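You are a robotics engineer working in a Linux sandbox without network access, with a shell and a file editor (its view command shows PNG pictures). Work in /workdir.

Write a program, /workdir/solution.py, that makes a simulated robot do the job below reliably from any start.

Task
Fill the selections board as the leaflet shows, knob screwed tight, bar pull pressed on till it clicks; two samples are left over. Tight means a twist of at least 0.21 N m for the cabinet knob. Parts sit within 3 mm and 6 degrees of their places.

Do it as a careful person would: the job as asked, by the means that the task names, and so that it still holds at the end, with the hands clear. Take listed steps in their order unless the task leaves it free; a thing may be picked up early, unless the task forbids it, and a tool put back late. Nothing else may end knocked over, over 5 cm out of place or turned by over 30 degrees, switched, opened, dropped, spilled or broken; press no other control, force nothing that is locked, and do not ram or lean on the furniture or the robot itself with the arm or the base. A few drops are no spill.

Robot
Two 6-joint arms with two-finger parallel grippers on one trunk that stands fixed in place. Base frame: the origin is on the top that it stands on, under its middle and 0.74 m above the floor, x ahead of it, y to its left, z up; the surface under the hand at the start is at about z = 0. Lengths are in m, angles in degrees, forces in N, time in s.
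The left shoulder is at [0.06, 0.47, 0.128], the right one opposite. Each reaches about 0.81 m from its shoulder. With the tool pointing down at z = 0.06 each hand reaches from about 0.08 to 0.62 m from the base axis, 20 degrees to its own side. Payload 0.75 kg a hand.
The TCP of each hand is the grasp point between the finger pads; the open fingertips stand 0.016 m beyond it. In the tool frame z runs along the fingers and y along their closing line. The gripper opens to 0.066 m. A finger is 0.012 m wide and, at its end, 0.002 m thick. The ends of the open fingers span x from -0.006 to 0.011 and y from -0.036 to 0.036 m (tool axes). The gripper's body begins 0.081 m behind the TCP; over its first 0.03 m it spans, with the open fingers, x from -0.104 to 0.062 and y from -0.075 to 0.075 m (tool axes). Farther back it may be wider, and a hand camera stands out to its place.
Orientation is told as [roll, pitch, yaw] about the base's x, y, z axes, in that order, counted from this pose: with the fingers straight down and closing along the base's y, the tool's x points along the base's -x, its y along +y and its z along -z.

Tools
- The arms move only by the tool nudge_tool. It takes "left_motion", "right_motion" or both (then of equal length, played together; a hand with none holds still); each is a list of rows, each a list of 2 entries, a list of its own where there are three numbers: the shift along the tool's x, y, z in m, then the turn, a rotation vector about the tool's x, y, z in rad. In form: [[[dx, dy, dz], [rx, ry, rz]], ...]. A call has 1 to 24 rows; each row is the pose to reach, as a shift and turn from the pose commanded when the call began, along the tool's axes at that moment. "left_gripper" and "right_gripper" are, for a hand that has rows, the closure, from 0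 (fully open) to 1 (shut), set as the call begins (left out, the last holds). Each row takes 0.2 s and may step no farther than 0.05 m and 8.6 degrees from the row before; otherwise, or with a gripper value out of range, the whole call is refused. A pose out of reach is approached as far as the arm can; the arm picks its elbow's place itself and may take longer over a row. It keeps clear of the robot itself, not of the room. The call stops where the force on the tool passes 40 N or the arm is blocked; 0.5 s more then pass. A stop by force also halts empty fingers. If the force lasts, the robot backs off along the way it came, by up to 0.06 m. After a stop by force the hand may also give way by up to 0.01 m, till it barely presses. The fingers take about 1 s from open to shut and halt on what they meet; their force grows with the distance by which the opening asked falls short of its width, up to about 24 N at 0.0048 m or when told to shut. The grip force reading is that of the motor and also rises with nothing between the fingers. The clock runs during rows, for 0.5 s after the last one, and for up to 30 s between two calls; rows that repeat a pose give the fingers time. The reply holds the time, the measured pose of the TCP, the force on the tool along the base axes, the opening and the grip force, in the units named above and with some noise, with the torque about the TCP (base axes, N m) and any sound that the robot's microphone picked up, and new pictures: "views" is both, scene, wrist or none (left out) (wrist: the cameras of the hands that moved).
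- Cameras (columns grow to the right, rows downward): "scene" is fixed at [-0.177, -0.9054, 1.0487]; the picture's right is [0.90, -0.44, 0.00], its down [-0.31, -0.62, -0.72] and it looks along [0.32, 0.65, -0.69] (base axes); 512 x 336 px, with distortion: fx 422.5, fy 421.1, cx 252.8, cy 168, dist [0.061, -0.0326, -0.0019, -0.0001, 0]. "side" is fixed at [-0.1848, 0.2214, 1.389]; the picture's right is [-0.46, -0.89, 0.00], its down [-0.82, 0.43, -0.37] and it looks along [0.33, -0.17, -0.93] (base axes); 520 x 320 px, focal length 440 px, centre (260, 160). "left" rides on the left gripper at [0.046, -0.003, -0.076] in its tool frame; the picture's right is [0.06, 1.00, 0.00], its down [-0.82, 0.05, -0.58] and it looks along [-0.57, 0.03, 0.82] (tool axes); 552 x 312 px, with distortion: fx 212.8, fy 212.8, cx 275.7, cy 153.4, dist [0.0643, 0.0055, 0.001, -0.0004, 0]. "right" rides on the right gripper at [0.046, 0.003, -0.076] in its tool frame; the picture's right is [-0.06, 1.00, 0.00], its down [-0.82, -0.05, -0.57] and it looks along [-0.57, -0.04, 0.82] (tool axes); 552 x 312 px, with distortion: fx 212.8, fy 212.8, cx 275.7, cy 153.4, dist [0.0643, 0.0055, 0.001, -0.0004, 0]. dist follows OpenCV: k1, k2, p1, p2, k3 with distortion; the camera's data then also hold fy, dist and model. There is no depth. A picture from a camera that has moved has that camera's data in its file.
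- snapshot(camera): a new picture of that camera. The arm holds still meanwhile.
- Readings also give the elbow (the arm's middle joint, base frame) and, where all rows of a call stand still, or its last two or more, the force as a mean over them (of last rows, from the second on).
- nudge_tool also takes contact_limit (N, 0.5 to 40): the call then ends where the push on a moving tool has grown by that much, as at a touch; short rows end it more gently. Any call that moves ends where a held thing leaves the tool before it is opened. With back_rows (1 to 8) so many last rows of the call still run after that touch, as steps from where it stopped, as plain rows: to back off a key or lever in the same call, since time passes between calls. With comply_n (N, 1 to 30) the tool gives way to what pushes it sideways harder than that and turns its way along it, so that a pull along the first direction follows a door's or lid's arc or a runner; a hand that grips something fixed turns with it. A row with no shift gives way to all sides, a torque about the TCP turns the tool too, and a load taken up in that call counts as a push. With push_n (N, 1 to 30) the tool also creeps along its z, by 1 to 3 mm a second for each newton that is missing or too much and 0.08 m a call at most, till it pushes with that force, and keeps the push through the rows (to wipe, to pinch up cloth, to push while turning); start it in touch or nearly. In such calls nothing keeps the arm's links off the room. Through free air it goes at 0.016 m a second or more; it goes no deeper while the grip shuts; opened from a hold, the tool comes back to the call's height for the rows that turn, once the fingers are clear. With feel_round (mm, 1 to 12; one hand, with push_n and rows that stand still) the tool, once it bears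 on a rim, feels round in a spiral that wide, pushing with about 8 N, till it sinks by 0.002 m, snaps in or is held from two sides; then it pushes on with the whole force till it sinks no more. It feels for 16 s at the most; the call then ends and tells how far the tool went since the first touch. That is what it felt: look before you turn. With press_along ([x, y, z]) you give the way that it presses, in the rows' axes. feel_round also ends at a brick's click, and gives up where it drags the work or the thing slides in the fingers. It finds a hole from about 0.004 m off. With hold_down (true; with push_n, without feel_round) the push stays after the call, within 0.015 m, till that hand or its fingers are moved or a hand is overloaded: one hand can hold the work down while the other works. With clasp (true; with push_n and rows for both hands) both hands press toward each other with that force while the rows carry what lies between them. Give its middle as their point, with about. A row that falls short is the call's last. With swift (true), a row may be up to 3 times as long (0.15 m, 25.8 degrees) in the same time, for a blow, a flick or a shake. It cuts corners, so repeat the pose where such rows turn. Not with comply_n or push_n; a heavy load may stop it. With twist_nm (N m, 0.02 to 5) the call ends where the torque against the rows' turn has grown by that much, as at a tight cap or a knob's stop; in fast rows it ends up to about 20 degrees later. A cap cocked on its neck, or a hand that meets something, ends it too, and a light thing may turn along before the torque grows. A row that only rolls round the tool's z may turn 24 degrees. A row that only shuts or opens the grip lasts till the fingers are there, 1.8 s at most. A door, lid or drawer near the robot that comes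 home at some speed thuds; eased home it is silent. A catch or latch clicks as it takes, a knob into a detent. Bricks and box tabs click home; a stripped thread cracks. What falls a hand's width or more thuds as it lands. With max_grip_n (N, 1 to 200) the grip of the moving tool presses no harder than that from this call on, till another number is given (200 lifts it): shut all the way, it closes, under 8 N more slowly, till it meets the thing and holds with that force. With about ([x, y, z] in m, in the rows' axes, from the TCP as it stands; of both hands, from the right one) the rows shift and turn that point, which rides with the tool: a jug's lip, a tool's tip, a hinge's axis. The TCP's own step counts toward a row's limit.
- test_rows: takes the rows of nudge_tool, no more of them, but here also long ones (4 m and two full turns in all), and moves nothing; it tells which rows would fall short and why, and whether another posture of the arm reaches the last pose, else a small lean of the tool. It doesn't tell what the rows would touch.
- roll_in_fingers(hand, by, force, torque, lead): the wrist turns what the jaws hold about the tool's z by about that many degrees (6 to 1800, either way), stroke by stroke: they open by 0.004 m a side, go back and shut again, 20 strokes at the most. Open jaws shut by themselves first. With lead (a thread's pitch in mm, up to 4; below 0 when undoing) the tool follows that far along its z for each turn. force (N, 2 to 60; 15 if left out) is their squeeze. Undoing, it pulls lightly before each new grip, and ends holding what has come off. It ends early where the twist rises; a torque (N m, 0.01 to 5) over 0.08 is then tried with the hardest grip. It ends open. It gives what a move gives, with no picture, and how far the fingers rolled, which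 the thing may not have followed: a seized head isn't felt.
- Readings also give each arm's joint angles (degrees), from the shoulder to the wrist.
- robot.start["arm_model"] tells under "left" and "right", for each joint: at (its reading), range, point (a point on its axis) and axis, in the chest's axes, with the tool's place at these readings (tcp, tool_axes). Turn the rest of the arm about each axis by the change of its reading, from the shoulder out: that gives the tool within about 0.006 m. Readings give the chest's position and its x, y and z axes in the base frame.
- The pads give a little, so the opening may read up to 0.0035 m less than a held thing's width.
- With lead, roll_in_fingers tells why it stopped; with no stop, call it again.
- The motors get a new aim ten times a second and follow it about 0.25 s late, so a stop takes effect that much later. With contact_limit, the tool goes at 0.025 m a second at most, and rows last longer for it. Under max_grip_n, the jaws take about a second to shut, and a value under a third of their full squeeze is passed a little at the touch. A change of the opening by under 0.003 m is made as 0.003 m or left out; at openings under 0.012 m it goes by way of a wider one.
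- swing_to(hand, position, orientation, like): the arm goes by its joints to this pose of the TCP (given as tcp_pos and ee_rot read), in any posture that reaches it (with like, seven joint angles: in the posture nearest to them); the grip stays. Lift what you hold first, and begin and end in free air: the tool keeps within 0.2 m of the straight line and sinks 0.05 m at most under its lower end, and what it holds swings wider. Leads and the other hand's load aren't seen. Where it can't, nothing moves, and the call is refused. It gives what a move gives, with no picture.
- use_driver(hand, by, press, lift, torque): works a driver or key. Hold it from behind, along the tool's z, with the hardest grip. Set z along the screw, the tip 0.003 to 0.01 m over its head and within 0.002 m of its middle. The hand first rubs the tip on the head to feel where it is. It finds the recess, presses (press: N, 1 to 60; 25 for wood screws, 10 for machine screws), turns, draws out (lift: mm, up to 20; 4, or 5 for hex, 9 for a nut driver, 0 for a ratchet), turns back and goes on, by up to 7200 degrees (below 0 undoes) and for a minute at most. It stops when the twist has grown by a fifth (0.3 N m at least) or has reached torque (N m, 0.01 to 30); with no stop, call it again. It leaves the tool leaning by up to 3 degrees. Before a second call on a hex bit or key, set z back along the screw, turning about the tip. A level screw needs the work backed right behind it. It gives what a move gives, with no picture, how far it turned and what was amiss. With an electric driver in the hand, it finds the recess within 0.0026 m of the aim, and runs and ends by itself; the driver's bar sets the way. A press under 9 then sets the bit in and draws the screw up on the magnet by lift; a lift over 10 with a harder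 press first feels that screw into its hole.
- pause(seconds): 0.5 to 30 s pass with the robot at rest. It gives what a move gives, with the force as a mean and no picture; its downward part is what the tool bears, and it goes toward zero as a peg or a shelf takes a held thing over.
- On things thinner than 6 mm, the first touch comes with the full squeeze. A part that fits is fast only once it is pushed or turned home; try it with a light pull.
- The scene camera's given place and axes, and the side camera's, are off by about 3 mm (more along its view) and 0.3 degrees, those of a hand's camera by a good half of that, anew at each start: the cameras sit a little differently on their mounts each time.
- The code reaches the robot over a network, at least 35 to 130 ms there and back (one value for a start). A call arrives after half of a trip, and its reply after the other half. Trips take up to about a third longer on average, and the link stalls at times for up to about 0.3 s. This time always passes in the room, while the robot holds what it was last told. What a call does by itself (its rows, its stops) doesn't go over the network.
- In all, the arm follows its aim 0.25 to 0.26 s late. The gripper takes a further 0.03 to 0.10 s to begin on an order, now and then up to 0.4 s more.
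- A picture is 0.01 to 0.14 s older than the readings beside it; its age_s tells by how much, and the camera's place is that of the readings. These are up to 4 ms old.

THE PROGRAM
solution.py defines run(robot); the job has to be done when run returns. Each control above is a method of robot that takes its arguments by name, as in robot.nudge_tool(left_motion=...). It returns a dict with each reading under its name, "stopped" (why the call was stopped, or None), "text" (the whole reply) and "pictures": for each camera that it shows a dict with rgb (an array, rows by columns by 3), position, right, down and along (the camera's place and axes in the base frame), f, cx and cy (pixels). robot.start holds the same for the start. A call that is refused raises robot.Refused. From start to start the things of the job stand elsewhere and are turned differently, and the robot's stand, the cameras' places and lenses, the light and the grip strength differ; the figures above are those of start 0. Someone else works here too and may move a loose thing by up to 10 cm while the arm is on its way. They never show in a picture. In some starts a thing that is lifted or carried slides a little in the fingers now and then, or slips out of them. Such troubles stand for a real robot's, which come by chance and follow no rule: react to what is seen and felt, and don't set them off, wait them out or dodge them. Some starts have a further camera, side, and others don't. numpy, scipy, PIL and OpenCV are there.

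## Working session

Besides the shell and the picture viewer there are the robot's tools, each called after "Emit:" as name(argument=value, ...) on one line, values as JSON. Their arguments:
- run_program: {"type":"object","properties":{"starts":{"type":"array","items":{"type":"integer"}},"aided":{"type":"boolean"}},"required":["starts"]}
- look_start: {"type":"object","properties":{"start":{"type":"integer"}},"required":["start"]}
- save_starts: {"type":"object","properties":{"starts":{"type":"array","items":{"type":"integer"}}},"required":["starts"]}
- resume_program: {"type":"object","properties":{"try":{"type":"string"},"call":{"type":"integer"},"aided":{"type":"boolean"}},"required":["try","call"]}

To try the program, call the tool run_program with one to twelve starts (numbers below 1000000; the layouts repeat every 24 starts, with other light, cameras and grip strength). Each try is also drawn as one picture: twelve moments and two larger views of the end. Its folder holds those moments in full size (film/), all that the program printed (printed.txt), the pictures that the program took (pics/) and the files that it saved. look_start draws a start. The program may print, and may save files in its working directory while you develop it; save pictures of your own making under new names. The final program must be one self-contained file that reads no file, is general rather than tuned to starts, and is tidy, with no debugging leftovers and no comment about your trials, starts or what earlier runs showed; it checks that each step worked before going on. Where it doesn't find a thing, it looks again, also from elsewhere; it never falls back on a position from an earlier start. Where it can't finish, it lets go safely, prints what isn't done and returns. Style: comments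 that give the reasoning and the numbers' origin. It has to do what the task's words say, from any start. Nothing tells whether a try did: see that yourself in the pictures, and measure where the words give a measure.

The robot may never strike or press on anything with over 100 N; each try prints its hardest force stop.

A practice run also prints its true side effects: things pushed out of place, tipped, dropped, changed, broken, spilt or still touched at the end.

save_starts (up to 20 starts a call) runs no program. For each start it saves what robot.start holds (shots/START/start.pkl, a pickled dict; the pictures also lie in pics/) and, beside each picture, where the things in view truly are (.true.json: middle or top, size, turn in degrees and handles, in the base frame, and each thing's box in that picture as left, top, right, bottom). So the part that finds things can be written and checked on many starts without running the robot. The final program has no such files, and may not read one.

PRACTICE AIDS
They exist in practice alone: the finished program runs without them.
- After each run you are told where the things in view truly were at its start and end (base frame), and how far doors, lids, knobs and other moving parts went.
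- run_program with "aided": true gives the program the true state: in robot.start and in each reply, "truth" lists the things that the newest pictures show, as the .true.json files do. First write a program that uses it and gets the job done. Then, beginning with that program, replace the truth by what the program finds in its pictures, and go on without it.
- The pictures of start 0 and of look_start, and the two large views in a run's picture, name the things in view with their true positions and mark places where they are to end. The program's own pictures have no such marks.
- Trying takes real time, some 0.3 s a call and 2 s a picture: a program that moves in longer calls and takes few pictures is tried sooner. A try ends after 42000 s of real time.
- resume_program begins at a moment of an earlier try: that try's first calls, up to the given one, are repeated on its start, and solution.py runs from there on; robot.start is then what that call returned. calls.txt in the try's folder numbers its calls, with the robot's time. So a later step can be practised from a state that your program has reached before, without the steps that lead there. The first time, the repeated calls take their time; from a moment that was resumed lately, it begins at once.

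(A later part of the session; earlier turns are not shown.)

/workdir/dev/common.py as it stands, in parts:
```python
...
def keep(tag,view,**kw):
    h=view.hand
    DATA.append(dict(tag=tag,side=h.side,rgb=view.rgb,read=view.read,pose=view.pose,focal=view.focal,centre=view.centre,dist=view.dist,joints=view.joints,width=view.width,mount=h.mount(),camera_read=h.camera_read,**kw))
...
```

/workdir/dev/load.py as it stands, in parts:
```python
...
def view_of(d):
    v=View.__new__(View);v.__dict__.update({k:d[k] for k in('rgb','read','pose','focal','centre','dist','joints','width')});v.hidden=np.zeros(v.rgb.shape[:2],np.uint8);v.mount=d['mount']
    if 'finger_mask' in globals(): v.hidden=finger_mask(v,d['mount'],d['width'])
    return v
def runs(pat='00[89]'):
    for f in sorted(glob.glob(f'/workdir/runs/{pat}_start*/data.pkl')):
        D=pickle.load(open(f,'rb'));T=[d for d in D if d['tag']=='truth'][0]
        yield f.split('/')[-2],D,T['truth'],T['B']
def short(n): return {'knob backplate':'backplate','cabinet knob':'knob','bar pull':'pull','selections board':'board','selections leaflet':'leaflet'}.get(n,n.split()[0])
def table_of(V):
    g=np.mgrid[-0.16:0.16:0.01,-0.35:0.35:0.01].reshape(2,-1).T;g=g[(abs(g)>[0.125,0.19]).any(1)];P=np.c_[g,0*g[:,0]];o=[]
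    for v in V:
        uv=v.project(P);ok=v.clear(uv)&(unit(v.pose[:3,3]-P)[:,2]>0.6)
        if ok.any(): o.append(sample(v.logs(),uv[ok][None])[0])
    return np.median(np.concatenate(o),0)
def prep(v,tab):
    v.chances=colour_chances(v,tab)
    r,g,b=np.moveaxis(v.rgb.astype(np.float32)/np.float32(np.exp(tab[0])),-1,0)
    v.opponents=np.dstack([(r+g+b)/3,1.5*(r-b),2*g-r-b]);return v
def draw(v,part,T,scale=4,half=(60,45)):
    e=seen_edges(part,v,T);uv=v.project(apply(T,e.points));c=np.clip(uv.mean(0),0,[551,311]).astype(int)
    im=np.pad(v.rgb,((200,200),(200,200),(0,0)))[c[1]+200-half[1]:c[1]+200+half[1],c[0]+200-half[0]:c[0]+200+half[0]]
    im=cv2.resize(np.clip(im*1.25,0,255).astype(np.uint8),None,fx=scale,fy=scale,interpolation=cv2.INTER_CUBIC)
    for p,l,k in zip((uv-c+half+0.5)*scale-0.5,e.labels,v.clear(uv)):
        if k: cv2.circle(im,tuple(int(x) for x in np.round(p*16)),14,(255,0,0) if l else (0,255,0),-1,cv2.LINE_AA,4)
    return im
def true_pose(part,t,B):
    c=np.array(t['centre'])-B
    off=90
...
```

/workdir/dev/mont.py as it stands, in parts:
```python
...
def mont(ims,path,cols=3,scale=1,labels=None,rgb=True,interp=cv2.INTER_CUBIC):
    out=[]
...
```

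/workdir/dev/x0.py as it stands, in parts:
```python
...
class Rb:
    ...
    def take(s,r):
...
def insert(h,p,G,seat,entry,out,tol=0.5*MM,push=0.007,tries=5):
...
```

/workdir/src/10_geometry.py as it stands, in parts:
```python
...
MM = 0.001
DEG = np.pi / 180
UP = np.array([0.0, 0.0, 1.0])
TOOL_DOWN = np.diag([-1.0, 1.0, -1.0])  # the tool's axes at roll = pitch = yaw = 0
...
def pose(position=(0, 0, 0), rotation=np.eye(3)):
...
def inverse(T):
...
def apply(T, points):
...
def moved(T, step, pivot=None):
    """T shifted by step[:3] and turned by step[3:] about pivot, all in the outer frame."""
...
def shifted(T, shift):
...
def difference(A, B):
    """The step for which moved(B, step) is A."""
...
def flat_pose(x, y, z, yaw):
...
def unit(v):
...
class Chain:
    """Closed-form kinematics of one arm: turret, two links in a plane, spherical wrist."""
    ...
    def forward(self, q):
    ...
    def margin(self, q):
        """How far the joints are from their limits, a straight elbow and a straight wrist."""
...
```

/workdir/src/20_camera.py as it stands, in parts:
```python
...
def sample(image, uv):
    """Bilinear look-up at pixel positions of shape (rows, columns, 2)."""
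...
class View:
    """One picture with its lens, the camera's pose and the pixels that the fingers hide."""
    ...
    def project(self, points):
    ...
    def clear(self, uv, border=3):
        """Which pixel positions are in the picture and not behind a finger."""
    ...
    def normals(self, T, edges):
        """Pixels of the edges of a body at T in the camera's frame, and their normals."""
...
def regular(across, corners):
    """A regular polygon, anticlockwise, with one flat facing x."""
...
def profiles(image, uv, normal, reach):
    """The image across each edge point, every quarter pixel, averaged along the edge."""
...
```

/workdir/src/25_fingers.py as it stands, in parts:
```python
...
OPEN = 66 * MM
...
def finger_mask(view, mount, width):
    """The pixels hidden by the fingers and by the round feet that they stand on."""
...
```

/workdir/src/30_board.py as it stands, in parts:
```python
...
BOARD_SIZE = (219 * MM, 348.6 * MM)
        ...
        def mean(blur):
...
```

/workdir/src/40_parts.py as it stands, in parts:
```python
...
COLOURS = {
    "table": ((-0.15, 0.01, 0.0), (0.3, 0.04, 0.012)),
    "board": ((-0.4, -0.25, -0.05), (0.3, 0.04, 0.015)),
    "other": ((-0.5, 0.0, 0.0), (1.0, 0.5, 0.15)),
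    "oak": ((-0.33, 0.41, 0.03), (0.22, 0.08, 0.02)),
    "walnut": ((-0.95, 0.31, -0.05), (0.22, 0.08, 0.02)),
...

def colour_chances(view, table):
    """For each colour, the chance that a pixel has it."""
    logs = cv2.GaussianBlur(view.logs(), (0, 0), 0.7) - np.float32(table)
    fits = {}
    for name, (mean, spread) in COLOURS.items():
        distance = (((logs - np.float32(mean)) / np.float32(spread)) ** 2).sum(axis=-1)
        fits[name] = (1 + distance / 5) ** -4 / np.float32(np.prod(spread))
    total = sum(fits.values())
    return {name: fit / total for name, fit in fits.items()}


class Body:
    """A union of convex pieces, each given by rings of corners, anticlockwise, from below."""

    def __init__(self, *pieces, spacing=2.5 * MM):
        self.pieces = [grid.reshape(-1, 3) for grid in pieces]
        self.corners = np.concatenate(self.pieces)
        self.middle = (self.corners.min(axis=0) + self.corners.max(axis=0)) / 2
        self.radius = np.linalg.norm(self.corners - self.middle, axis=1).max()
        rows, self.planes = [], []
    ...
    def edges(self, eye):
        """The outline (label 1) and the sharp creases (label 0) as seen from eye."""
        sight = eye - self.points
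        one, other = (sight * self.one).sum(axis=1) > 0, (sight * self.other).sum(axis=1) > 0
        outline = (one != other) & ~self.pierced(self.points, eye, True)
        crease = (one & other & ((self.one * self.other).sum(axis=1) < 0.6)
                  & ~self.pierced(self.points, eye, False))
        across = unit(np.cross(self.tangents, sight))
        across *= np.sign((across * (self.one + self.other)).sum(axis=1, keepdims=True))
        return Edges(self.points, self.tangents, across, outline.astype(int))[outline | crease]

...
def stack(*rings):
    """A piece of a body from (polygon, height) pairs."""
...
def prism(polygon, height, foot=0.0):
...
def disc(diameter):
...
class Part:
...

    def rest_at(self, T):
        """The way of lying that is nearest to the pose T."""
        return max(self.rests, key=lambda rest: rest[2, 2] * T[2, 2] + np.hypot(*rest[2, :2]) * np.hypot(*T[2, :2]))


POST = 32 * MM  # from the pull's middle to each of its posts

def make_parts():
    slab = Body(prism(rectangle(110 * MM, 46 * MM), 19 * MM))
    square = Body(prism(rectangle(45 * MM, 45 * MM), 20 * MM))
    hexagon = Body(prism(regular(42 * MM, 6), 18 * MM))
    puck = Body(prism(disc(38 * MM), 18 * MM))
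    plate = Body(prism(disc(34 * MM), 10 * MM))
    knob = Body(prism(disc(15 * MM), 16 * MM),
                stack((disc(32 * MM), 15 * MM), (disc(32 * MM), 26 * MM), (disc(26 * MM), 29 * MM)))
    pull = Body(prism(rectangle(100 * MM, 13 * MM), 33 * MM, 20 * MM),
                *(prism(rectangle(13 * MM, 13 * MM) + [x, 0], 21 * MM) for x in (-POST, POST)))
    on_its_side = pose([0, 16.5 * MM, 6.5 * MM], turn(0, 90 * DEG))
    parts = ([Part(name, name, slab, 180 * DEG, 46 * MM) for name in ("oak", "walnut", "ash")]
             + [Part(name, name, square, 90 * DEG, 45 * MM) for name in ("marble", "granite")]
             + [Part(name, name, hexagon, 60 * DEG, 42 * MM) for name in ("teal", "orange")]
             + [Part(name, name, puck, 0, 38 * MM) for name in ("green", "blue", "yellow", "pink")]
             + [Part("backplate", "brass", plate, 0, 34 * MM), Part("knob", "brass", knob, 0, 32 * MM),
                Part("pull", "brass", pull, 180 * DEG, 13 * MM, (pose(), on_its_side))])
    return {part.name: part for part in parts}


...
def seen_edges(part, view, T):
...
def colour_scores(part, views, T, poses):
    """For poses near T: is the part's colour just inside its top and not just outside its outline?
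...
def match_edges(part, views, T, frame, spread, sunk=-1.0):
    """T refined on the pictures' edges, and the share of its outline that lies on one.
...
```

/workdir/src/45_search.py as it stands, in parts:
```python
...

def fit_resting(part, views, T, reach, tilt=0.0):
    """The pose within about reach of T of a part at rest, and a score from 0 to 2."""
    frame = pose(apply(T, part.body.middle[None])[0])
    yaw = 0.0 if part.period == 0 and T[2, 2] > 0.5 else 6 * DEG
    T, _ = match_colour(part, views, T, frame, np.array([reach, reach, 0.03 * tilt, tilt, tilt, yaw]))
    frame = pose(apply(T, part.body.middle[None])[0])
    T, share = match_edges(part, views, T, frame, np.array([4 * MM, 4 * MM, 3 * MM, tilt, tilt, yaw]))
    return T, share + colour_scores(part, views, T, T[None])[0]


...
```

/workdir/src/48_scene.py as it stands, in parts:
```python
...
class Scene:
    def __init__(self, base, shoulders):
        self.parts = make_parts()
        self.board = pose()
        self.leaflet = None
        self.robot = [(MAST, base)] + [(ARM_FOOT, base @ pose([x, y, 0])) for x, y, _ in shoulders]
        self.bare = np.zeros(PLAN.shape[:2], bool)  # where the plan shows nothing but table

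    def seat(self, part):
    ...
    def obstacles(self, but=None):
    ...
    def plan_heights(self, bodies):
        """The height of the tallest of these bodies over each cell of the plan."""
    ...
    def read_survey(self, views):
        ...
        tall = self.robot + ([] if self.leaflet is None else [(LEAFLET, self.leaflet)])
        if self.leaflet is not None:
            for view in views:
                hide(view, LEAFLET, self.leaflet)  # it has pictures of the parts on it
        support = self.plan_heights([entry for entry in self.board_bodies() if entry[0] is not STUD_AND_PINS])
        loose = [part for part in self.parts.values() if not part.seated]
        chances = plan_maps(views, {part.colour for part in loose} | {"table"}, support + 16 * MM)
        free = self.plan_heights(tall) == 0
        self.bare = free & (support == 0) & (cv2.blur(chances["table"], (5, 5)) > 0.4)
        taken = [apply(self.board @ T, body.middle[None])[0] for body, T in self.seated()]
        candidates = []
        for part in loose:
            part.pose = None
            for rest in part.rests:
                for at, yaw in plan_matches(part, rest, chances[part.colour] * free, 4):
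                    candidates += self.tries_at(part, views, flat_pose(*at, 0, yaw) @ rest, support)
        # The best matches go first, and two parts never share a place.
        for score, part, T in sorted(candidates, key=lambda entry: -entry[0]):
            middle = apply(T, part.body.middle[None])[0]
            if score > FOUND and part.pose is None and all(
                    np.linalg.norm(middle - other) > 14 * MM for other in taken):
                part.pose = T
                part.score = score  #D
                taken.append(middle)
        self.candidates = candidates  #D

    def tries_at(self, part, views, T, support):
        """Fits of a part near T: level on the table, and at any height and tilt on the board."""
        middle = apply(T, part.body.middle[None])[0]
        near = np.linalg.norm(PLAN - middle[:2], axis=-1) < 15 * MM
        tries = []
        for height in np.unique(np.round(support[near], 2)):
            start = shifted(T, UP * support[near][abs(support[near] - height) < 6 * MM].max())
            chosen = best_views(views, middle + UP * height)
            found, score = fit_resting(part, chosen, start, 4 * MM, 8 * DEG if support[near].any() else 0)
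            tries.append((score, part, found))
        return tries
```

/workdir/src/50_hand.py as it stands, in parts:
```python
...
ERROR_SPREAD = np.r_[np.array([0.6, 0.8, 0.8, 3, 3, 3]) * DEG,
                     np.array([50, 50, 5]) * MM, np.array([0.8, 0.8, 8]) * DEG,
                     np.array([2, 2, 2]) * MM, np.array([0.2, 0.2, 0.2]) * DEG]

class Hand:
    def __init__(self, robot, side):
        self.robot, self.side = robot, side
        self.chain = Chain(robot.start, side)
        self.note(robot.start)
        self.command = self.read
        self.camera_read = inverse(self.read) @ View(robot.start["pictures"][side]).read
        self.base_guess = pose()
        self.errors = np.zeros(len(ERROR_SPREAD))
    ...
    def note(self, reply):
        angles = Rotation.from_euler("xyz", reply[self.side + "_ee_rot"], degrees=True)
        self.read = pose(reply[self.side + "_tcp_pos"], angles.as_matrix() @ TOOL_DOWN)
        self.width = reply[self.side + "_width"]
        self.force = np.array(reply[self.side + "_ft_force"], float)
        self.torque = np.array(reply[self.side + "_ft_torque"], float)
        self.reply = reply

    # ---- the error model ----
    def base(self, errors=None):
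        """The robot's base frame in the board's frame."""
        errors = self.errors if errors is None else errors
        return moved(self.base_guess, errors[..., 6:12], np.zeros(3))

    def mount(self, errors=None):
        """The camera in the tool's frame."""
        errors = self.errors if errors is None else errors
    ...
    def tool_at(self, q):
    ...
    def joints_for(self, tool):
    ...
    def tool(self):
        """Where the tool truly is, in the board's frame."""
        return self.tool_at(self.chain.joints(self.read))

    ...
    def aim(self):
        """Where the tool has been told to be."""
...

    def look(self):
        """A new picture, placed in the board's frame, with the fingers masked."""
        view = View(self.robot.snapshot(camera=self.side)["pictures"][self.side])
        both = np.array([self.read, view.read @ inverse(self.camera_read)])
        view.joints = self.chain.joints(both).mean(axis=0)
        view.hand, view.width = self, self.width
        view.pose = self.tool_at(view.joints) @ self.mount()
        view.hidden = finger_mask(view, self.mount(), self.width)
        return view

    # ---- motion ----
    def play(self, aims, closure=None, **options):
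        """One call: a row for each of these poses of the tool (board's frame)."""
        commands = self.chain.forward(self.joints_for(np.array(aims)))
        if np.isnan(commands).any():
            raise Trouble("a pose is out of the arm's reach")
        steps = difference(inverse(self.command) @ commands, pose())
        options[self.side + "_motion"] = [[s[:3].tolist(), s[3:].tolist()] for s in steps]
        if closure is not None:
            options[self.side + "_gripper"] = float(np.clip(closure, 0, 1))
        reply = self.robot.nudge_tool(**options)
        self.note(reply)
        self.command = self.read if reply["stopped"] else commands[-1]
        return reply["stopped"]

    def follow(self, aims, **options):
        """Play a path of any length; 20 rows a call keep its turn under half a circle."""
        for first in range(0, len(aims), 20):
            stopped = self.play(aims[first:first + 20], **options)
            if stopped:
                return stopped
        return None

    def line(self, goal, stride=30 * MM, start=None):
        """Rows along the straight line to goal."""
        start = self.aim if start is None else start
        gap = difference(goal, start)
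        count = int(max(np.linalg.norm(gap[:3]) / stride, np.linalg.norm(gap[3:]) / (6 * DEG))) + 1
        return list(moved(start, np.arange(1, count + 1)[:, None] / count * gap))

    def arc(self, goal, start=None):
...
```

View /workdir/tmp/a.png

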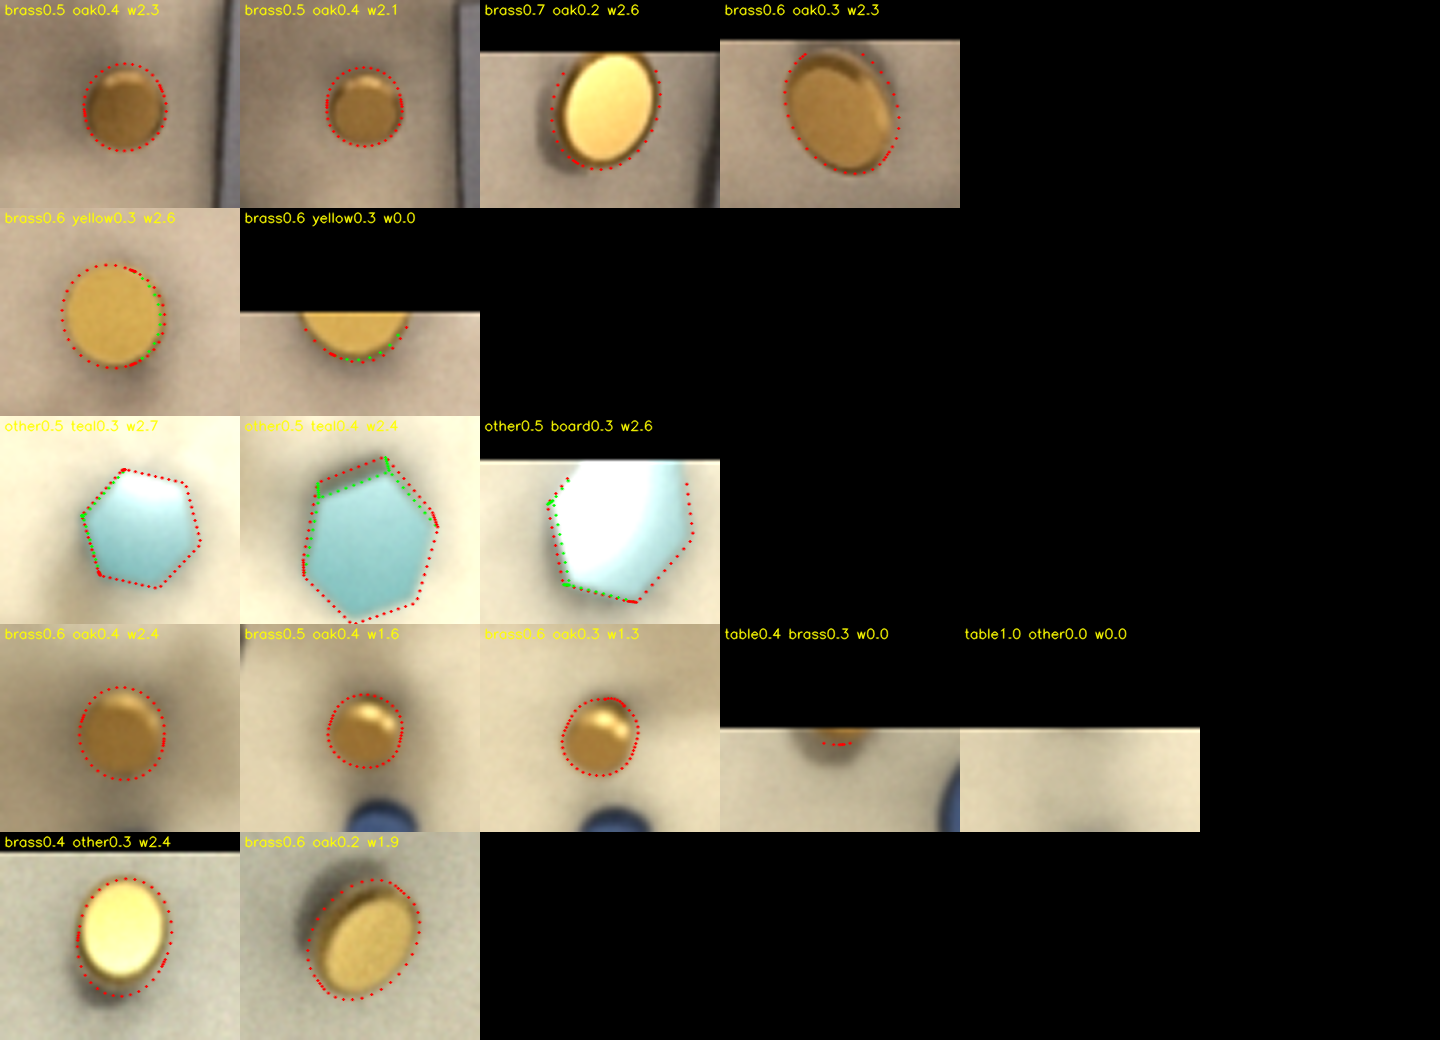

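```bash
cd /workdir && cat > tmp/l2.py <<'E'
exec(open('/workdir/dev/load.py').read())
ims=[];lab=[];P=make_parts();p=P['knob']
for name,D,T,B in runs():
    T={short(k):v for k,v in T.items()};tp=true_pose(p,T['knob'],B)
    tab=table_of([view_of(d) for d in D if d['tag']=='cal' and d['side']=='right'])
    for d in D:
        if d['tag'] in('close','cal'):
            v=view_of(d);e=v.pose[:3,3]-tp[:3,3]
            if v.clear(v.project(tp[None,:3,3]+[[0,0,0.02],[0.02,0,0.02],[-.02,0,.02],[0,.02,.02],[0,-.02,.02]])).all() and np.linalg.norm(e)<0.26:
                X,sh=match_edges(p,[prep(v,tab)],tp,tp,np.array([3*MM,3*MM,0,0,0,0]))
                ims.append((np.arccos(unit(e)[2])/DEG,draw(v,p,X,4,(32,32)),f'{sh:.2f} {np.round(difference(X,tp)[:2]*1000,1)}'))
ims.sort(key=lambda e:-e[0]);ims=ims[:24]
mont([i[1] for i in ims],'tmp/a.png',6,1,[f'{i[0]:.0f} {i[2]}' for i in ims])
E
python3 tmp/l2.py
```

```text
(no output)
```

View /workdir/tmp/a.png

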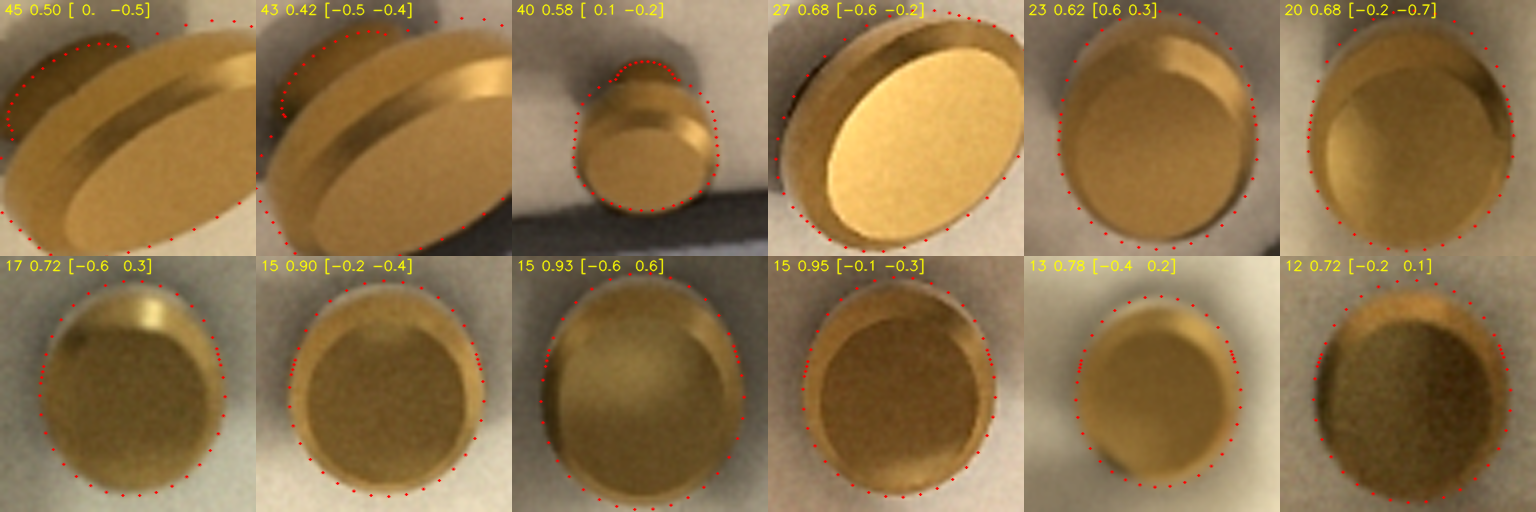

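```bash
cd /workdir && sed -i 's/(self.one \* self.other).sum(axis=1) < 0.6)/(self.one * self.other).sum(axis=1) < 0.85)/' src/40_parts.py && cat > tmp/l3.py <<'E'
exec(open('/workdir/dev/load.py').read())
P=make_parts();p=P['knob'];items=[]
for name,D,T,B in runs():
    T={short(k):v for k,v in T.items()};tp=true_pose(p,T['knob'],B)
    tab=table_of([view_of(d) for d in D if d['tag']=='cal' and d['side']=='right'])
    V=[]
    for d in D:
        if d['tag'] in('close','cal') and d['side']=='right':
            v=view_of(d);e=v.pose[:3,3]-tp[:3,3]
            if v.clear(v.project(tp[None,:3,3]+[[0,0,0.02]])).all() and np.linalg.norm(e)<0.3: items.append(([prep(v,tab)],tp))
for f in sorted(glob.glob('runs/01[456]_*/data.pkl')):
    for d in pickle.load(open(f,'rb')):
        if d.get('name')=='knob' and d['tag'] in('low','hover','held') and 'fit' in d: items.append(([prep(view_of(d),d['table'])],d['fit']))
print(len(items))
def mk(x):
    D,lo,hi,top,stem,under,uz=np.array(x)*MM
    return Body(prism(disc(stem),16*MM),stack((disc(under),uz),(disc(D),lo),(disc(D),hi),(disc(top),29*MM)))
def score(x):
    p.body=mk(x);tot=0;n=0
    for V,T in items:
        X,sh=match_edges(p,V,T,T,np.array([3*MM,3*MM,0.7*MM,0,0,0]));v=V[0];e=seen_edges(p,v,X);uv,nr=v.normals(inverse(v.pose)@X,e);k=v.clear(uv)
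        if k.sum()<10: continue
        st,rise=profiles(v.opponents,uv[k],nr[k],1);tot+=np.tanh(np.linalg.norm(rise,axis=-1)[:,4]/0.15).mean();n+=1
    return tot/n
x=np.array([31.5,18,26,25.5,15,26,15.]);best=score(x);print(best)
for st in(1,1,0.5,0.3):
    for i in range(7):
        for s in(st,-st):
            while True:
                y=x.copy();y[i]+=s
                if y[6]>y[1]-0.2 or y[5]>y[0]: break
                b=score(y)
                if b<=best: break
                x,best=y,b
    print(x,best)
p.body=mk(x);ims=[]
for V,T in items[::2][:18]:
    X,sh=match_edges(p,V,T,T,np.array([3*MM,3*MM,0.7*MM,0,0,0]));ims.append(draw(V[0],p,X,3,(44,44)))
mont(ims,'tmp/a.png',6,1)
E
python3 tmp/l3.py
```

```text
37
0.67382985
[32.5 18.  27.  25.5 17.  28.  15. ] 0.753539
[32.5 19.  27.  25.5 18.  29.  16. ] 0.7581511
[32.5 19.  27.  25.5 17.5 29.5 16.5] 0.7699246
[32.5 19.  27.  25.5 17.5 29.5 16.5] 0.7699246
```

View /workdir/tmp/a.png

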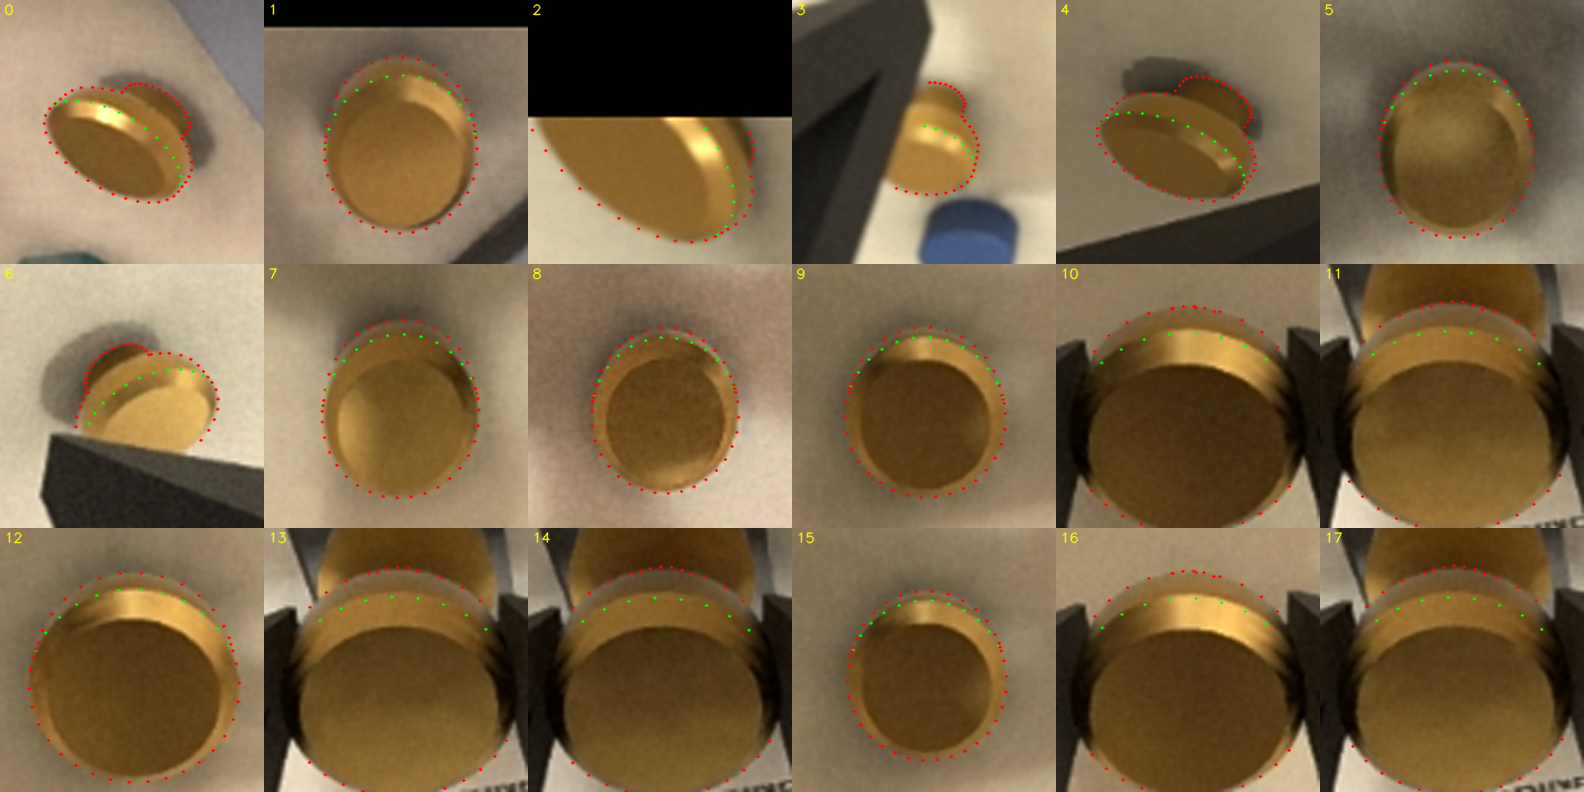

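```bash
cd /workdir && sed -i 's/(self.one \* self.other).sum(axis=1) < 0.85)/(self.one * self.other).sum(axis=1) < 0.9)/' src/40_parts.py && sed -i 's/x=np.array(\[31.5,18,26,25.5,15,26,15.\])/x=np.array([32,18,26,26,17.5,29,15.5])/; s/for i in range(7)/for i in range(1,7)/; s/if y\[6\]>y\[1\]-0.2/if y[2]>26.6 or y[6]>y[1]-0.2/' tmp/l3.py && python3 tmp/l3.py
```

```text
37
0.6960605
[32.  17.  25.  27.  17.5 30.  15.5] 0.7434882
[32.  17.  25.  27.  17.5 30.  15.5] 0.7434882
[32.  17.5 25.  27.  17.5 30.  15.5] 0.74920315
[32.  17.5 25.3 27.  17.2 30.  15.5] 0.7504499
```

View /workdir/tmp/a.png

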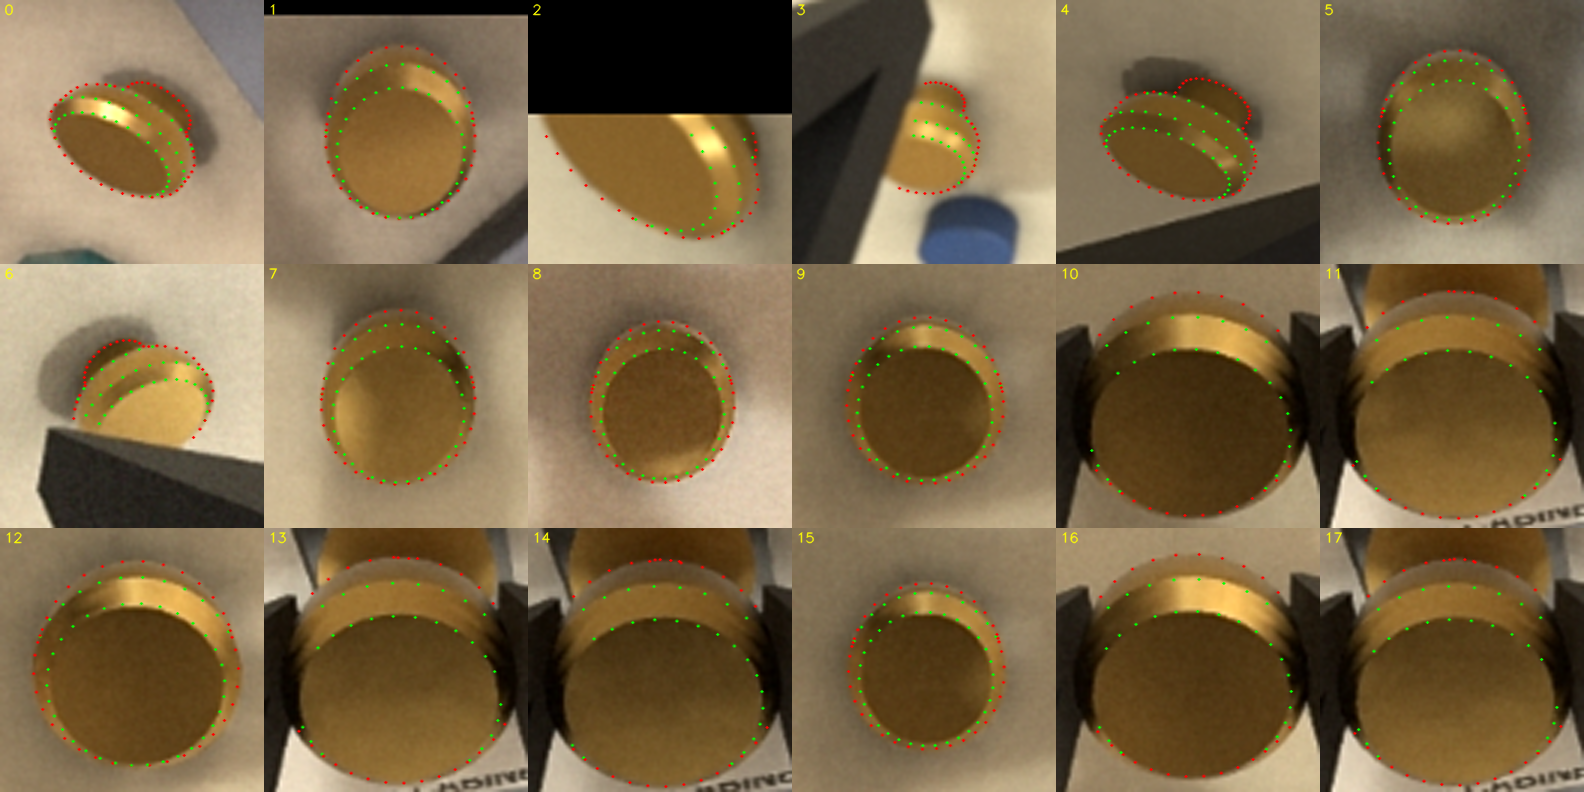

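```bash
cd /workdir
python3 - <<'E'
s=open('src/40_parts.py').read()
s=s.replace('''    knob = Body(prism(disc(15 * MM), 16 * MM),
                stack((disc(32 * MM), 15 * MM), (disc(32 * MM), 26 * MM), (disc(26 * MM), 29 * MM)))''',
'''    head = [(disc(across * MM), z * MM) for across, z in ((30, 15.5), (32, 17.5), (32, 25.3), (27, 29))]
    knob = Body(prism(disc(17.2 * MM), 16 * MM), stack(*head))''')
a=s.index('def colour_chances');b=s.index('class Body')
s=s[:a]+'''def table_colour(views):
    """The logs of the table's colour, from the pictures' steep looks at the board's surroundings."""
    grid = np.mgrid[-0.16:0.16:0.01, -0.35:0.35:0.01, 0:1].reshape(3, -1).T
    grid = grid[(abs(grid[:, :2]) > np.array(BOARD_SIZE) / 2 + 15 * MM).any(axis=1)]
    values = []
    for view in views:
        uv = view.project(grid)
        steep = view.clear(uv) & (unit(view.pose[:3, 3] - grid)[:, 2] > 0.6)
        values.append(sample(view.logs(), uv[None])[0][steep])
    return np.median(np.concatenate(values), axis=0)


def read_colours(view, table):
    """Give a view the chance of each colour at each pixel, and channels for finding edges."""
    logs = cv2.GaussianBlur(view.logs(), (0, 0), 0.7) - np.float32(table)
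    fits = {}
    for name, (mean, spread) in COLOURS.items():
        distance = (((logs - np.float32(mean)) / np.float32(spread)) ** 2).sum(axis=-1)
        fits[name] = (1 + distance / 5) ** -4 / np.float32(np.prod(spread))
    total = sum(fits.values())
    # Glare pales the glossy parts, brass can look like oak, and yellow in shade like brass.
    passes_for = {"teal": {"other": 0.7}, "orange": {"other": 0.5}, "yellow": {"brass": 0.5},
                  "brass": {"oak": 0.7, "other": 0.4}}
    view.chances = {name: (fit + sum(share * fits[kin] for kin, share in passes_for.get(name, {}).items()))
                    / total for name, fit in fits.items()}
    r, g, b = np.moveaxis(view.rgb.astype(np.float32) / np.float32(np.exp(table[0])), -1, 0)
    view.opponents = np.dstack([(r + g + b) / 3, 1.5 * (r - b), 2 * g - r - b])


'''+s[b:]
a=s.index('    def rest_at');b=s.index('POST = 32')
s=s[:a].rstrip()+'\n\n\n'+s[b:]
open('src/40_parts.py','w').write(s)

s=open('src/48_scene.py').read()
s=s.replace('''        self.bare = np.zeros(PLAN.shape[:2], bool)  # where the plan shows nothing but table
''','''        self.inland = np.zeros(PLAN.shape[:2])  # each cell's distance from anything unknown
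''')
s=s.replace('''        self.bare = free & (support == 0) & (cv2.blur(chances["table"], (5, 5)) > 0.4)
''','')
s=s.replace('''        self.candidates = candidates  #D
''','''        self.candidates = candidates  #D
        known = cv2.dilate(self.plan_heights(self.obstacles()), np.ones((13, 13), np.uint8)) > 0
        table = known | (cv2.blur(chances["table"], (5, 5)) > 0.35)
        self.inland = CELL * cv2.distanceTransform(np.uint8(table), cv2.DIST_L2, 5)

    def free_places(self, part):
        """Places on the table with room for a part, well away from its edges, and that room."""
        free = np.uint8(self.plan_heights(self.obstacles(part)) == 0)
        room = np.minimum(CELL * cv2.distanceTransform(free, cv2.DIST_L2, 5), self.inland - 40 * MM)
        room = room[::8, ::8] - np.linalg.norm(part.body.corners[:, :2], axis=1).max()
        return PLAN[::8, ::8][room > 10 * MM], room[room > 10 * MM]
''')
open('src/48_scene.py','w').write(s)

s=open('dev/load.py').read()
a=s.index('def prep');b=s.index('def draw')
s=s[:a]+"def prep(v,tab): read_colours(v,tab);return v\n"+s[b:]
open('dev/load.py','w').write(s)

s=open('src/50_hand.py').read()
a=s.index('class Hand:');b=s.index('    # ---- the error model')
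s=s[:a]+'''# The joints stick and slip by 0.2 to 0.8 degrees, but do so alike each time a motion is repeated.
# So every approach takes one path: these heights, with the joints that a descent would leave
# at rest (turret and the two rolls) swept in from one side.
APPROACH_HEIGHTS = np.array([30, 30, 30, 26, 22, 18, 13.5, 9, 4.5, 0, 0]) * MM
APPROACH_SWEEP = np.outer([3, 3, 3, 2, 1, 0, 0, 0, 0, 0, 0], [1, 0, 0, 1, 0, 1]) * 2 / 3 * DEG


class Trouble(Exception):
    """A step has not worked; the job has to look again and try anew."""


class Hand:
    def __init__(self, robot, side):
        self.robot, self.side = robot, side
        self.chain = Chain(robot.start, side)
        self.note(robot.start)
        self.command = self.read
        self.adrift = False  # whether the controller's command may differ from self.command
        self.lens = View(robot.start["pictures"][side])
        self.camera_read = inverse(self.read) @ self.lens.read
        self.heard = ""
        self.held = None  # the part in the fingers
        self.grip = None  # its pose in the tool's frame
        self.first_grip = None  # the same as it was taken, or since it last slid
        self.forget()

    def forget(self):
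        self.base_guess = pose()
        self.errors = np.zeros(len(ERROR_SPREAD))
        self.sightings, self.finger_shifts = [], []
        self.table = None

    def note(self, reply):
        angles = Rotation.from_euler("xyz", reply[self.side + "_ee_rot"], degrees=True)
        self.read = pose(reply[self.side + "_tcp_pos"], angles.as_matrix() @ TOOL_DOWN)
        self.width = reply[self.side + "_width"]
        self.force = np.array(reply[self.side + "_ft_force"], float)
        self.twist = -np.dot(reply[self.side + "_ft_torque"], self.read[:3, 2])  # against a right-hand turn

    def call(self, control, **arguments):
        try:
            reply = getattr(self.robot, control)(**arguments)
        except self.robot.Refused as refusal:
            raise Trouble(f"the robot refused a call: {refusal}") from None
        self.heard += "".join(line for line in reply["text"].splitlines() if line.startswith("heard"))
        return reply

'''+s[b:]
a=s.index('    def look(self)')
s=s[:a]+'''    def look(self):
        """A new picture, placed in the world, with the fingers masked."""
        view = View(self.call("snapshot", camera=self.side)["pictures"][self.side])
        both = np.array([self.read, view.read @ inverse(self.camera_read)])
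        view.joints = self.chain.joints(both).mean(axis=0)
        view.tool = self.tool_at(view.joints)
        view.pose = view.tool @ self.mount()
        view.hidden = finger_mask(view, self.mount(), self.width)
        if self.table is not None:
            read_colours(view, self.table)
        keep(self, view)  #D
        return view

    # ---- motion ----
    def reaches(self, tools):
        """How far the joints stay from their limits at these poses; below zero if out of reach."""
        return self.chain.margin(self.joints_for(np.asarray(tools)))

    def rows(self, aims):
        """These poses of the tool as the controller's commands, and as the rows of a call."""
        commands = self.chain.forward(self.joints_for(np.array(aims)))
        if np.isnan(commands).any():
            raise Trouble(f"a pose is out of the {self.side} arm's reach")
        steps = difference(inverse(self.command) @ commands, pose())
        return commands, {self.side + "_motion": [[s[:3].tolist(), s[3:].tolist()] for s in steps]}

    def allowed(self, aims):
        """Whether the controller, which keeps clear of the robot itself, would follow this path."""
        if (self.reaches(aims) < 0).any():
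            return False
        some = np.unique(np.linspace(0, len(aims) - 1, 24).round().astype(int))
        return "short" not in self.call("test_rows", **self.rows(np.array(aims)[some])[1])["text"]

    def play(self, aims, **options):
        """One call with a row for each of these poses. Returns why it was stopped, if it was."""
        commands, rows = self.rows(aims)
        reply = self.call("nudge_tool", **rows, **options)
        self.note(reply)
        short = "out of reach" in reply["text"]
        self.command = self.read if reply["stopped"] or short else commands[-1]
        self.adrift |= short
        # The pads give by up to 3.5 mm, so a narrower reading means empty fingers.
        if self.held and self.width < self.held.width - 5 * MM:
            lost, self.held = self.held, None
            lost.pose, self.adrift = None, True
            raise Trouble(f"the {lost.name} has slipped out of the fingers")
        if short:
            raise Trouble(f"the {self.side} arm could not follow a path")
        return reply["stopped"]

    def move(self, aims):
        """Follow a path of any length; 20 rows a call keep its turn under half a circle."""
        for first in range(0, len(aims), 20):
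            stopped = self.play(aims[first:first + 20])
            if stopped:
                self.adrift = True
                raise Trouble(f"the {self.side} arm was stopped: {stopped}")

    def line(self, goal, stride=30 * MM, start=None):
        """Rows along the straight line to goal."""
        start = self.aim if start is None else start
        gap = difference(goal, start)
        count = int(max(np.linalg.norm(gap[:3]) / stride, np.linalg.norm(gap[3:]) / (6 * DEG))) + 1
        return list(moved(start, np.arange(1, count + 1)[:, None] / count * gap))

    def shift(self, shift, stride=10 * MM):
        self.move(self.line(shifted(self.aim, shift), stride))

    def arc(self, goal, start=None):
        """Close-set poses along a straight line of the joints: in reach if both ends are."""
        a, b = self.joints_for(np.array([self.aim if start is None else start, goal]))
        return self.tool_at(a + np.linspace(0, 1, 97)[:, None] * (b - a))

    def way_down(self, aim):
        q = self.joints_for(pose(aim[:3, 3] + APPROACH_HEIGHTS[:, None] * UP, aim[:3, :3]))
        return self.tool_at(q - APPROACH_SWEEP)

    def approach(self, aim):
        """Rise, then come down to aim by the one path that all approaches take."""
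        down = self.way_down(aim)
        if np.isnan(down).any():
            raise Trouble(f"a pose is out of the {self.side} arm's reach")
        risen = shifted(self.aim, UP * np.clip(down[0, 2, 3] - self.aim[2, 3], 0, 20 * MM))
        self.move(self.line(risen) + self.line(down[0], start=risen) + list(down[1:]))

    def roll(self, angle, down=0.0, **options):
        """Turn about the tool's z, up to half a circle. Returns why it was stopped, if it was."""
        count = int(abs(angle) / (22 * DEG)) + 1
        shares = np.arange(1, count + 1) / count
        return self.play(self.aim @ flat_pose(0, 0, shares * down, shares * angle), **options)

    @property
    def rolled(self):
        """The wrist's commanded turn about the tool's z."""
        return self.chain.mirror * self.chain.joints(self.command)[5]

    def open(self, width=OPEN):
        self.held = None
        self.play([self.aim] * 2, **{self.side + "_gripper": float(np.clip(1 - width / OPEN, 0, 1))})

    def shut(self, force=200):
        self.play([self.aim] * 3, max_grip_n=force, **{self.side + "_gripper": 1.0})

    def regain(self):
        """After a stop the command is known only roughly; an absolute move, upward, sets it anew."""
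        command = shifted(self.command, UP * 20 * MM)
        angles = Rotation.from_matrix(command[:3, :3] @ TOOL_DOWN).as_euler("xyz", degrees=True)
        joints = np.insert(self.chain.joints(command) / DEG, 2, 0.0)
        reply = self.call("swing_to", hand=self.side, position=command[:3, 3].tolist(),
                          orientation=angles.tolist(), like=joints.tolist())
        self.note(reply)
        self.command, self.adrift = (self.read, True) if reply["stopped"] else (command, False)


def thinned(path):
    """As few of these close-set poses as keep the steps within 35 mm and 7.5 degrees a row."""
    rows = [path[0]]
    for here, ahead in zip(path[1:], path[2:]):
        gap = difference(ahead, rows[-1])
        if np.linalg.norm(gap[:3]) > 35 * MM or np.linalg.norm(gap[3:]) > 7.5 * DEG:
            rows.append(here)
    return rows + [path[-1]]


'''
s=s.replace('"""The robot\'s base frame in the board\'s frame."""','"""The robot\'s base frame in the world, which is the board\'s frame as it first stood."""').replace('"""Where the tool truly is, in the board\'s frame."""','"""Where the tool truly is."""')
open('src/50_hand.py','w').write(s)
E
python3 tmp/l.py
```

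```text
008_start0 4.6 backplate [-1. -0.  1.] 0 s1.96 r1.82; knob [0. 0. 1.] 0 s1.76 r1.82
008_start2 4.4 granite [ 2.  0. -4.] 0 s1.72 r0.61; teal [-0.  0. -4.] 1 s1.26 r0.89; backplate [-0. -0. -2.] 0 s1.78 r1.40; knob [ 0. -0. -1.] 0 s1.66 r1.40
009_start13 4.0 marble [ 0.  2. -5.] 0 s1.62 r1.06; backplate [-0. -1. -2.] 0 s1.82 r1.75; knob [ 1. -2. -3.] 0 s1.37 r1.75; pull [ 0. -1. -3.] -0 s1.56 r1.18
009_start15 4.4 granite [ 1.  1. -4.] 1 s1.81 r0.54; pink [ 1.  0. -5.] 0 s1.80 r0.00; backplate [-0. -1.  0.] 0 s1.98 r1.69; knob [-1.  0. -1.] 0 s1.90 r1.69
009_start16 4.5 marble [-0. -1. -2.] -0 s1.44 r1.09
009_start18 4.2 yellow [-1. -2. -4.] 0 s1.71 r0.87; pink [-0. -1. -5.] 0 s1.90 r0.00; backplate [-66. 148.   0.] 0 s1.26 r1.98; knob [  62. -140.    0.] 0 s1.98 r1.98
009_start19 4.2 knob [ 0. -3. -2.] 0 s1.79 r1.46
009_start20 4.6 knob [ 0. -0. -0.] 0 s1.89 r1.51
009_start22 4.6 blue [ 1. -3. -4.] 0 s1.97 r0.00; knob [ 1. -2. -2.] 0 s1.44 r1.46
009_start23 4.4 backplate [-1.  0.  1.] 0 s1.88 r1.71; knob [ 1. -1. -0.] 0 s1.79 r1.71
```

```bash
cd /workdir && python3 - <<'E'
s=open('src/45_search.py').read()
s=s.replace('''def fit_resting(''','''def hole_shows(part, views, T):
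    """From 0 to 1, how clearly the middle of a part's top is darker than its surroundings."""
    rings = [np.c_[regular(across, 12), np.full(12, part.height)] for across in (3 * MM, 17 * MM)]
    contrasts = []
    for view in views:
        uv = view.project(apply(T, np.array(rings)))
        if view.clear(uv).all():
            inner, outer = sample(view.opponents, uv)[..., 0]
            contrasts.append(1 - inner.min() / (np.percentile(outer, 25) + 0.02))
    return np.clip((np.mean(contrasts) - 0.1) / 0.2, 0, 1) if contrasts else 0.5


def fit_resting(''')
s=s.replace('''    return T, share + colour_scores(part, views, T, T[None])[0]
''','''    score = share + colour_scores(part, views, T, T[None])[0]
    if part.name in ("backplate", "knob", "yellow"):  # alike from above, but for the plate's hole
        score -= 0.6 * abs(hole_shows(part, views, T) - (part.name == "backplate"))
    return T, score
''')
open('src/45_search.py','w').write(s)
E
python3 tmp/l.py
```

```text
008_start0 5.0 
008_start2 5.2 granite [ 2.  0. -4.] 0 s1.72 r0.61; teal [-0.  0. -4.] 1 s1.26 r0.89
009_start13 4.8 marble [ 0.  2. -5.] 0 s1.62 r1.06; knob [ 1. -2. -3.] 0 s1.37 r1.21; pull [ 0. -1. -3.] -0 s1.56 r1.18
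009_start15 4.7 granite [ 1.  1. -4.] 1 s1.81 r0.54; pink [ 1.  0. -5.] 0 s1.80 r0.00
009_start16 5.0 marble [-0. -1. -2.] -0 s1.44 r1.09
009_start18 4.5 yellow [-1. -2. -4.] 0 s1.71 r0.74; pink [-0. -1. -5.] 0 s1.90 r0.00; knob [-1. -1. -1.] 0 s1.39 r1.52
009_start19 4.4 
009_start20 4.4 
009_start22 4.3 blue [ 1. -3. -4.] 0 s1.97 r0.00; knob [ 1. -2. -2.] 0 s1.44 r1.15
009_start23 4.4 
```

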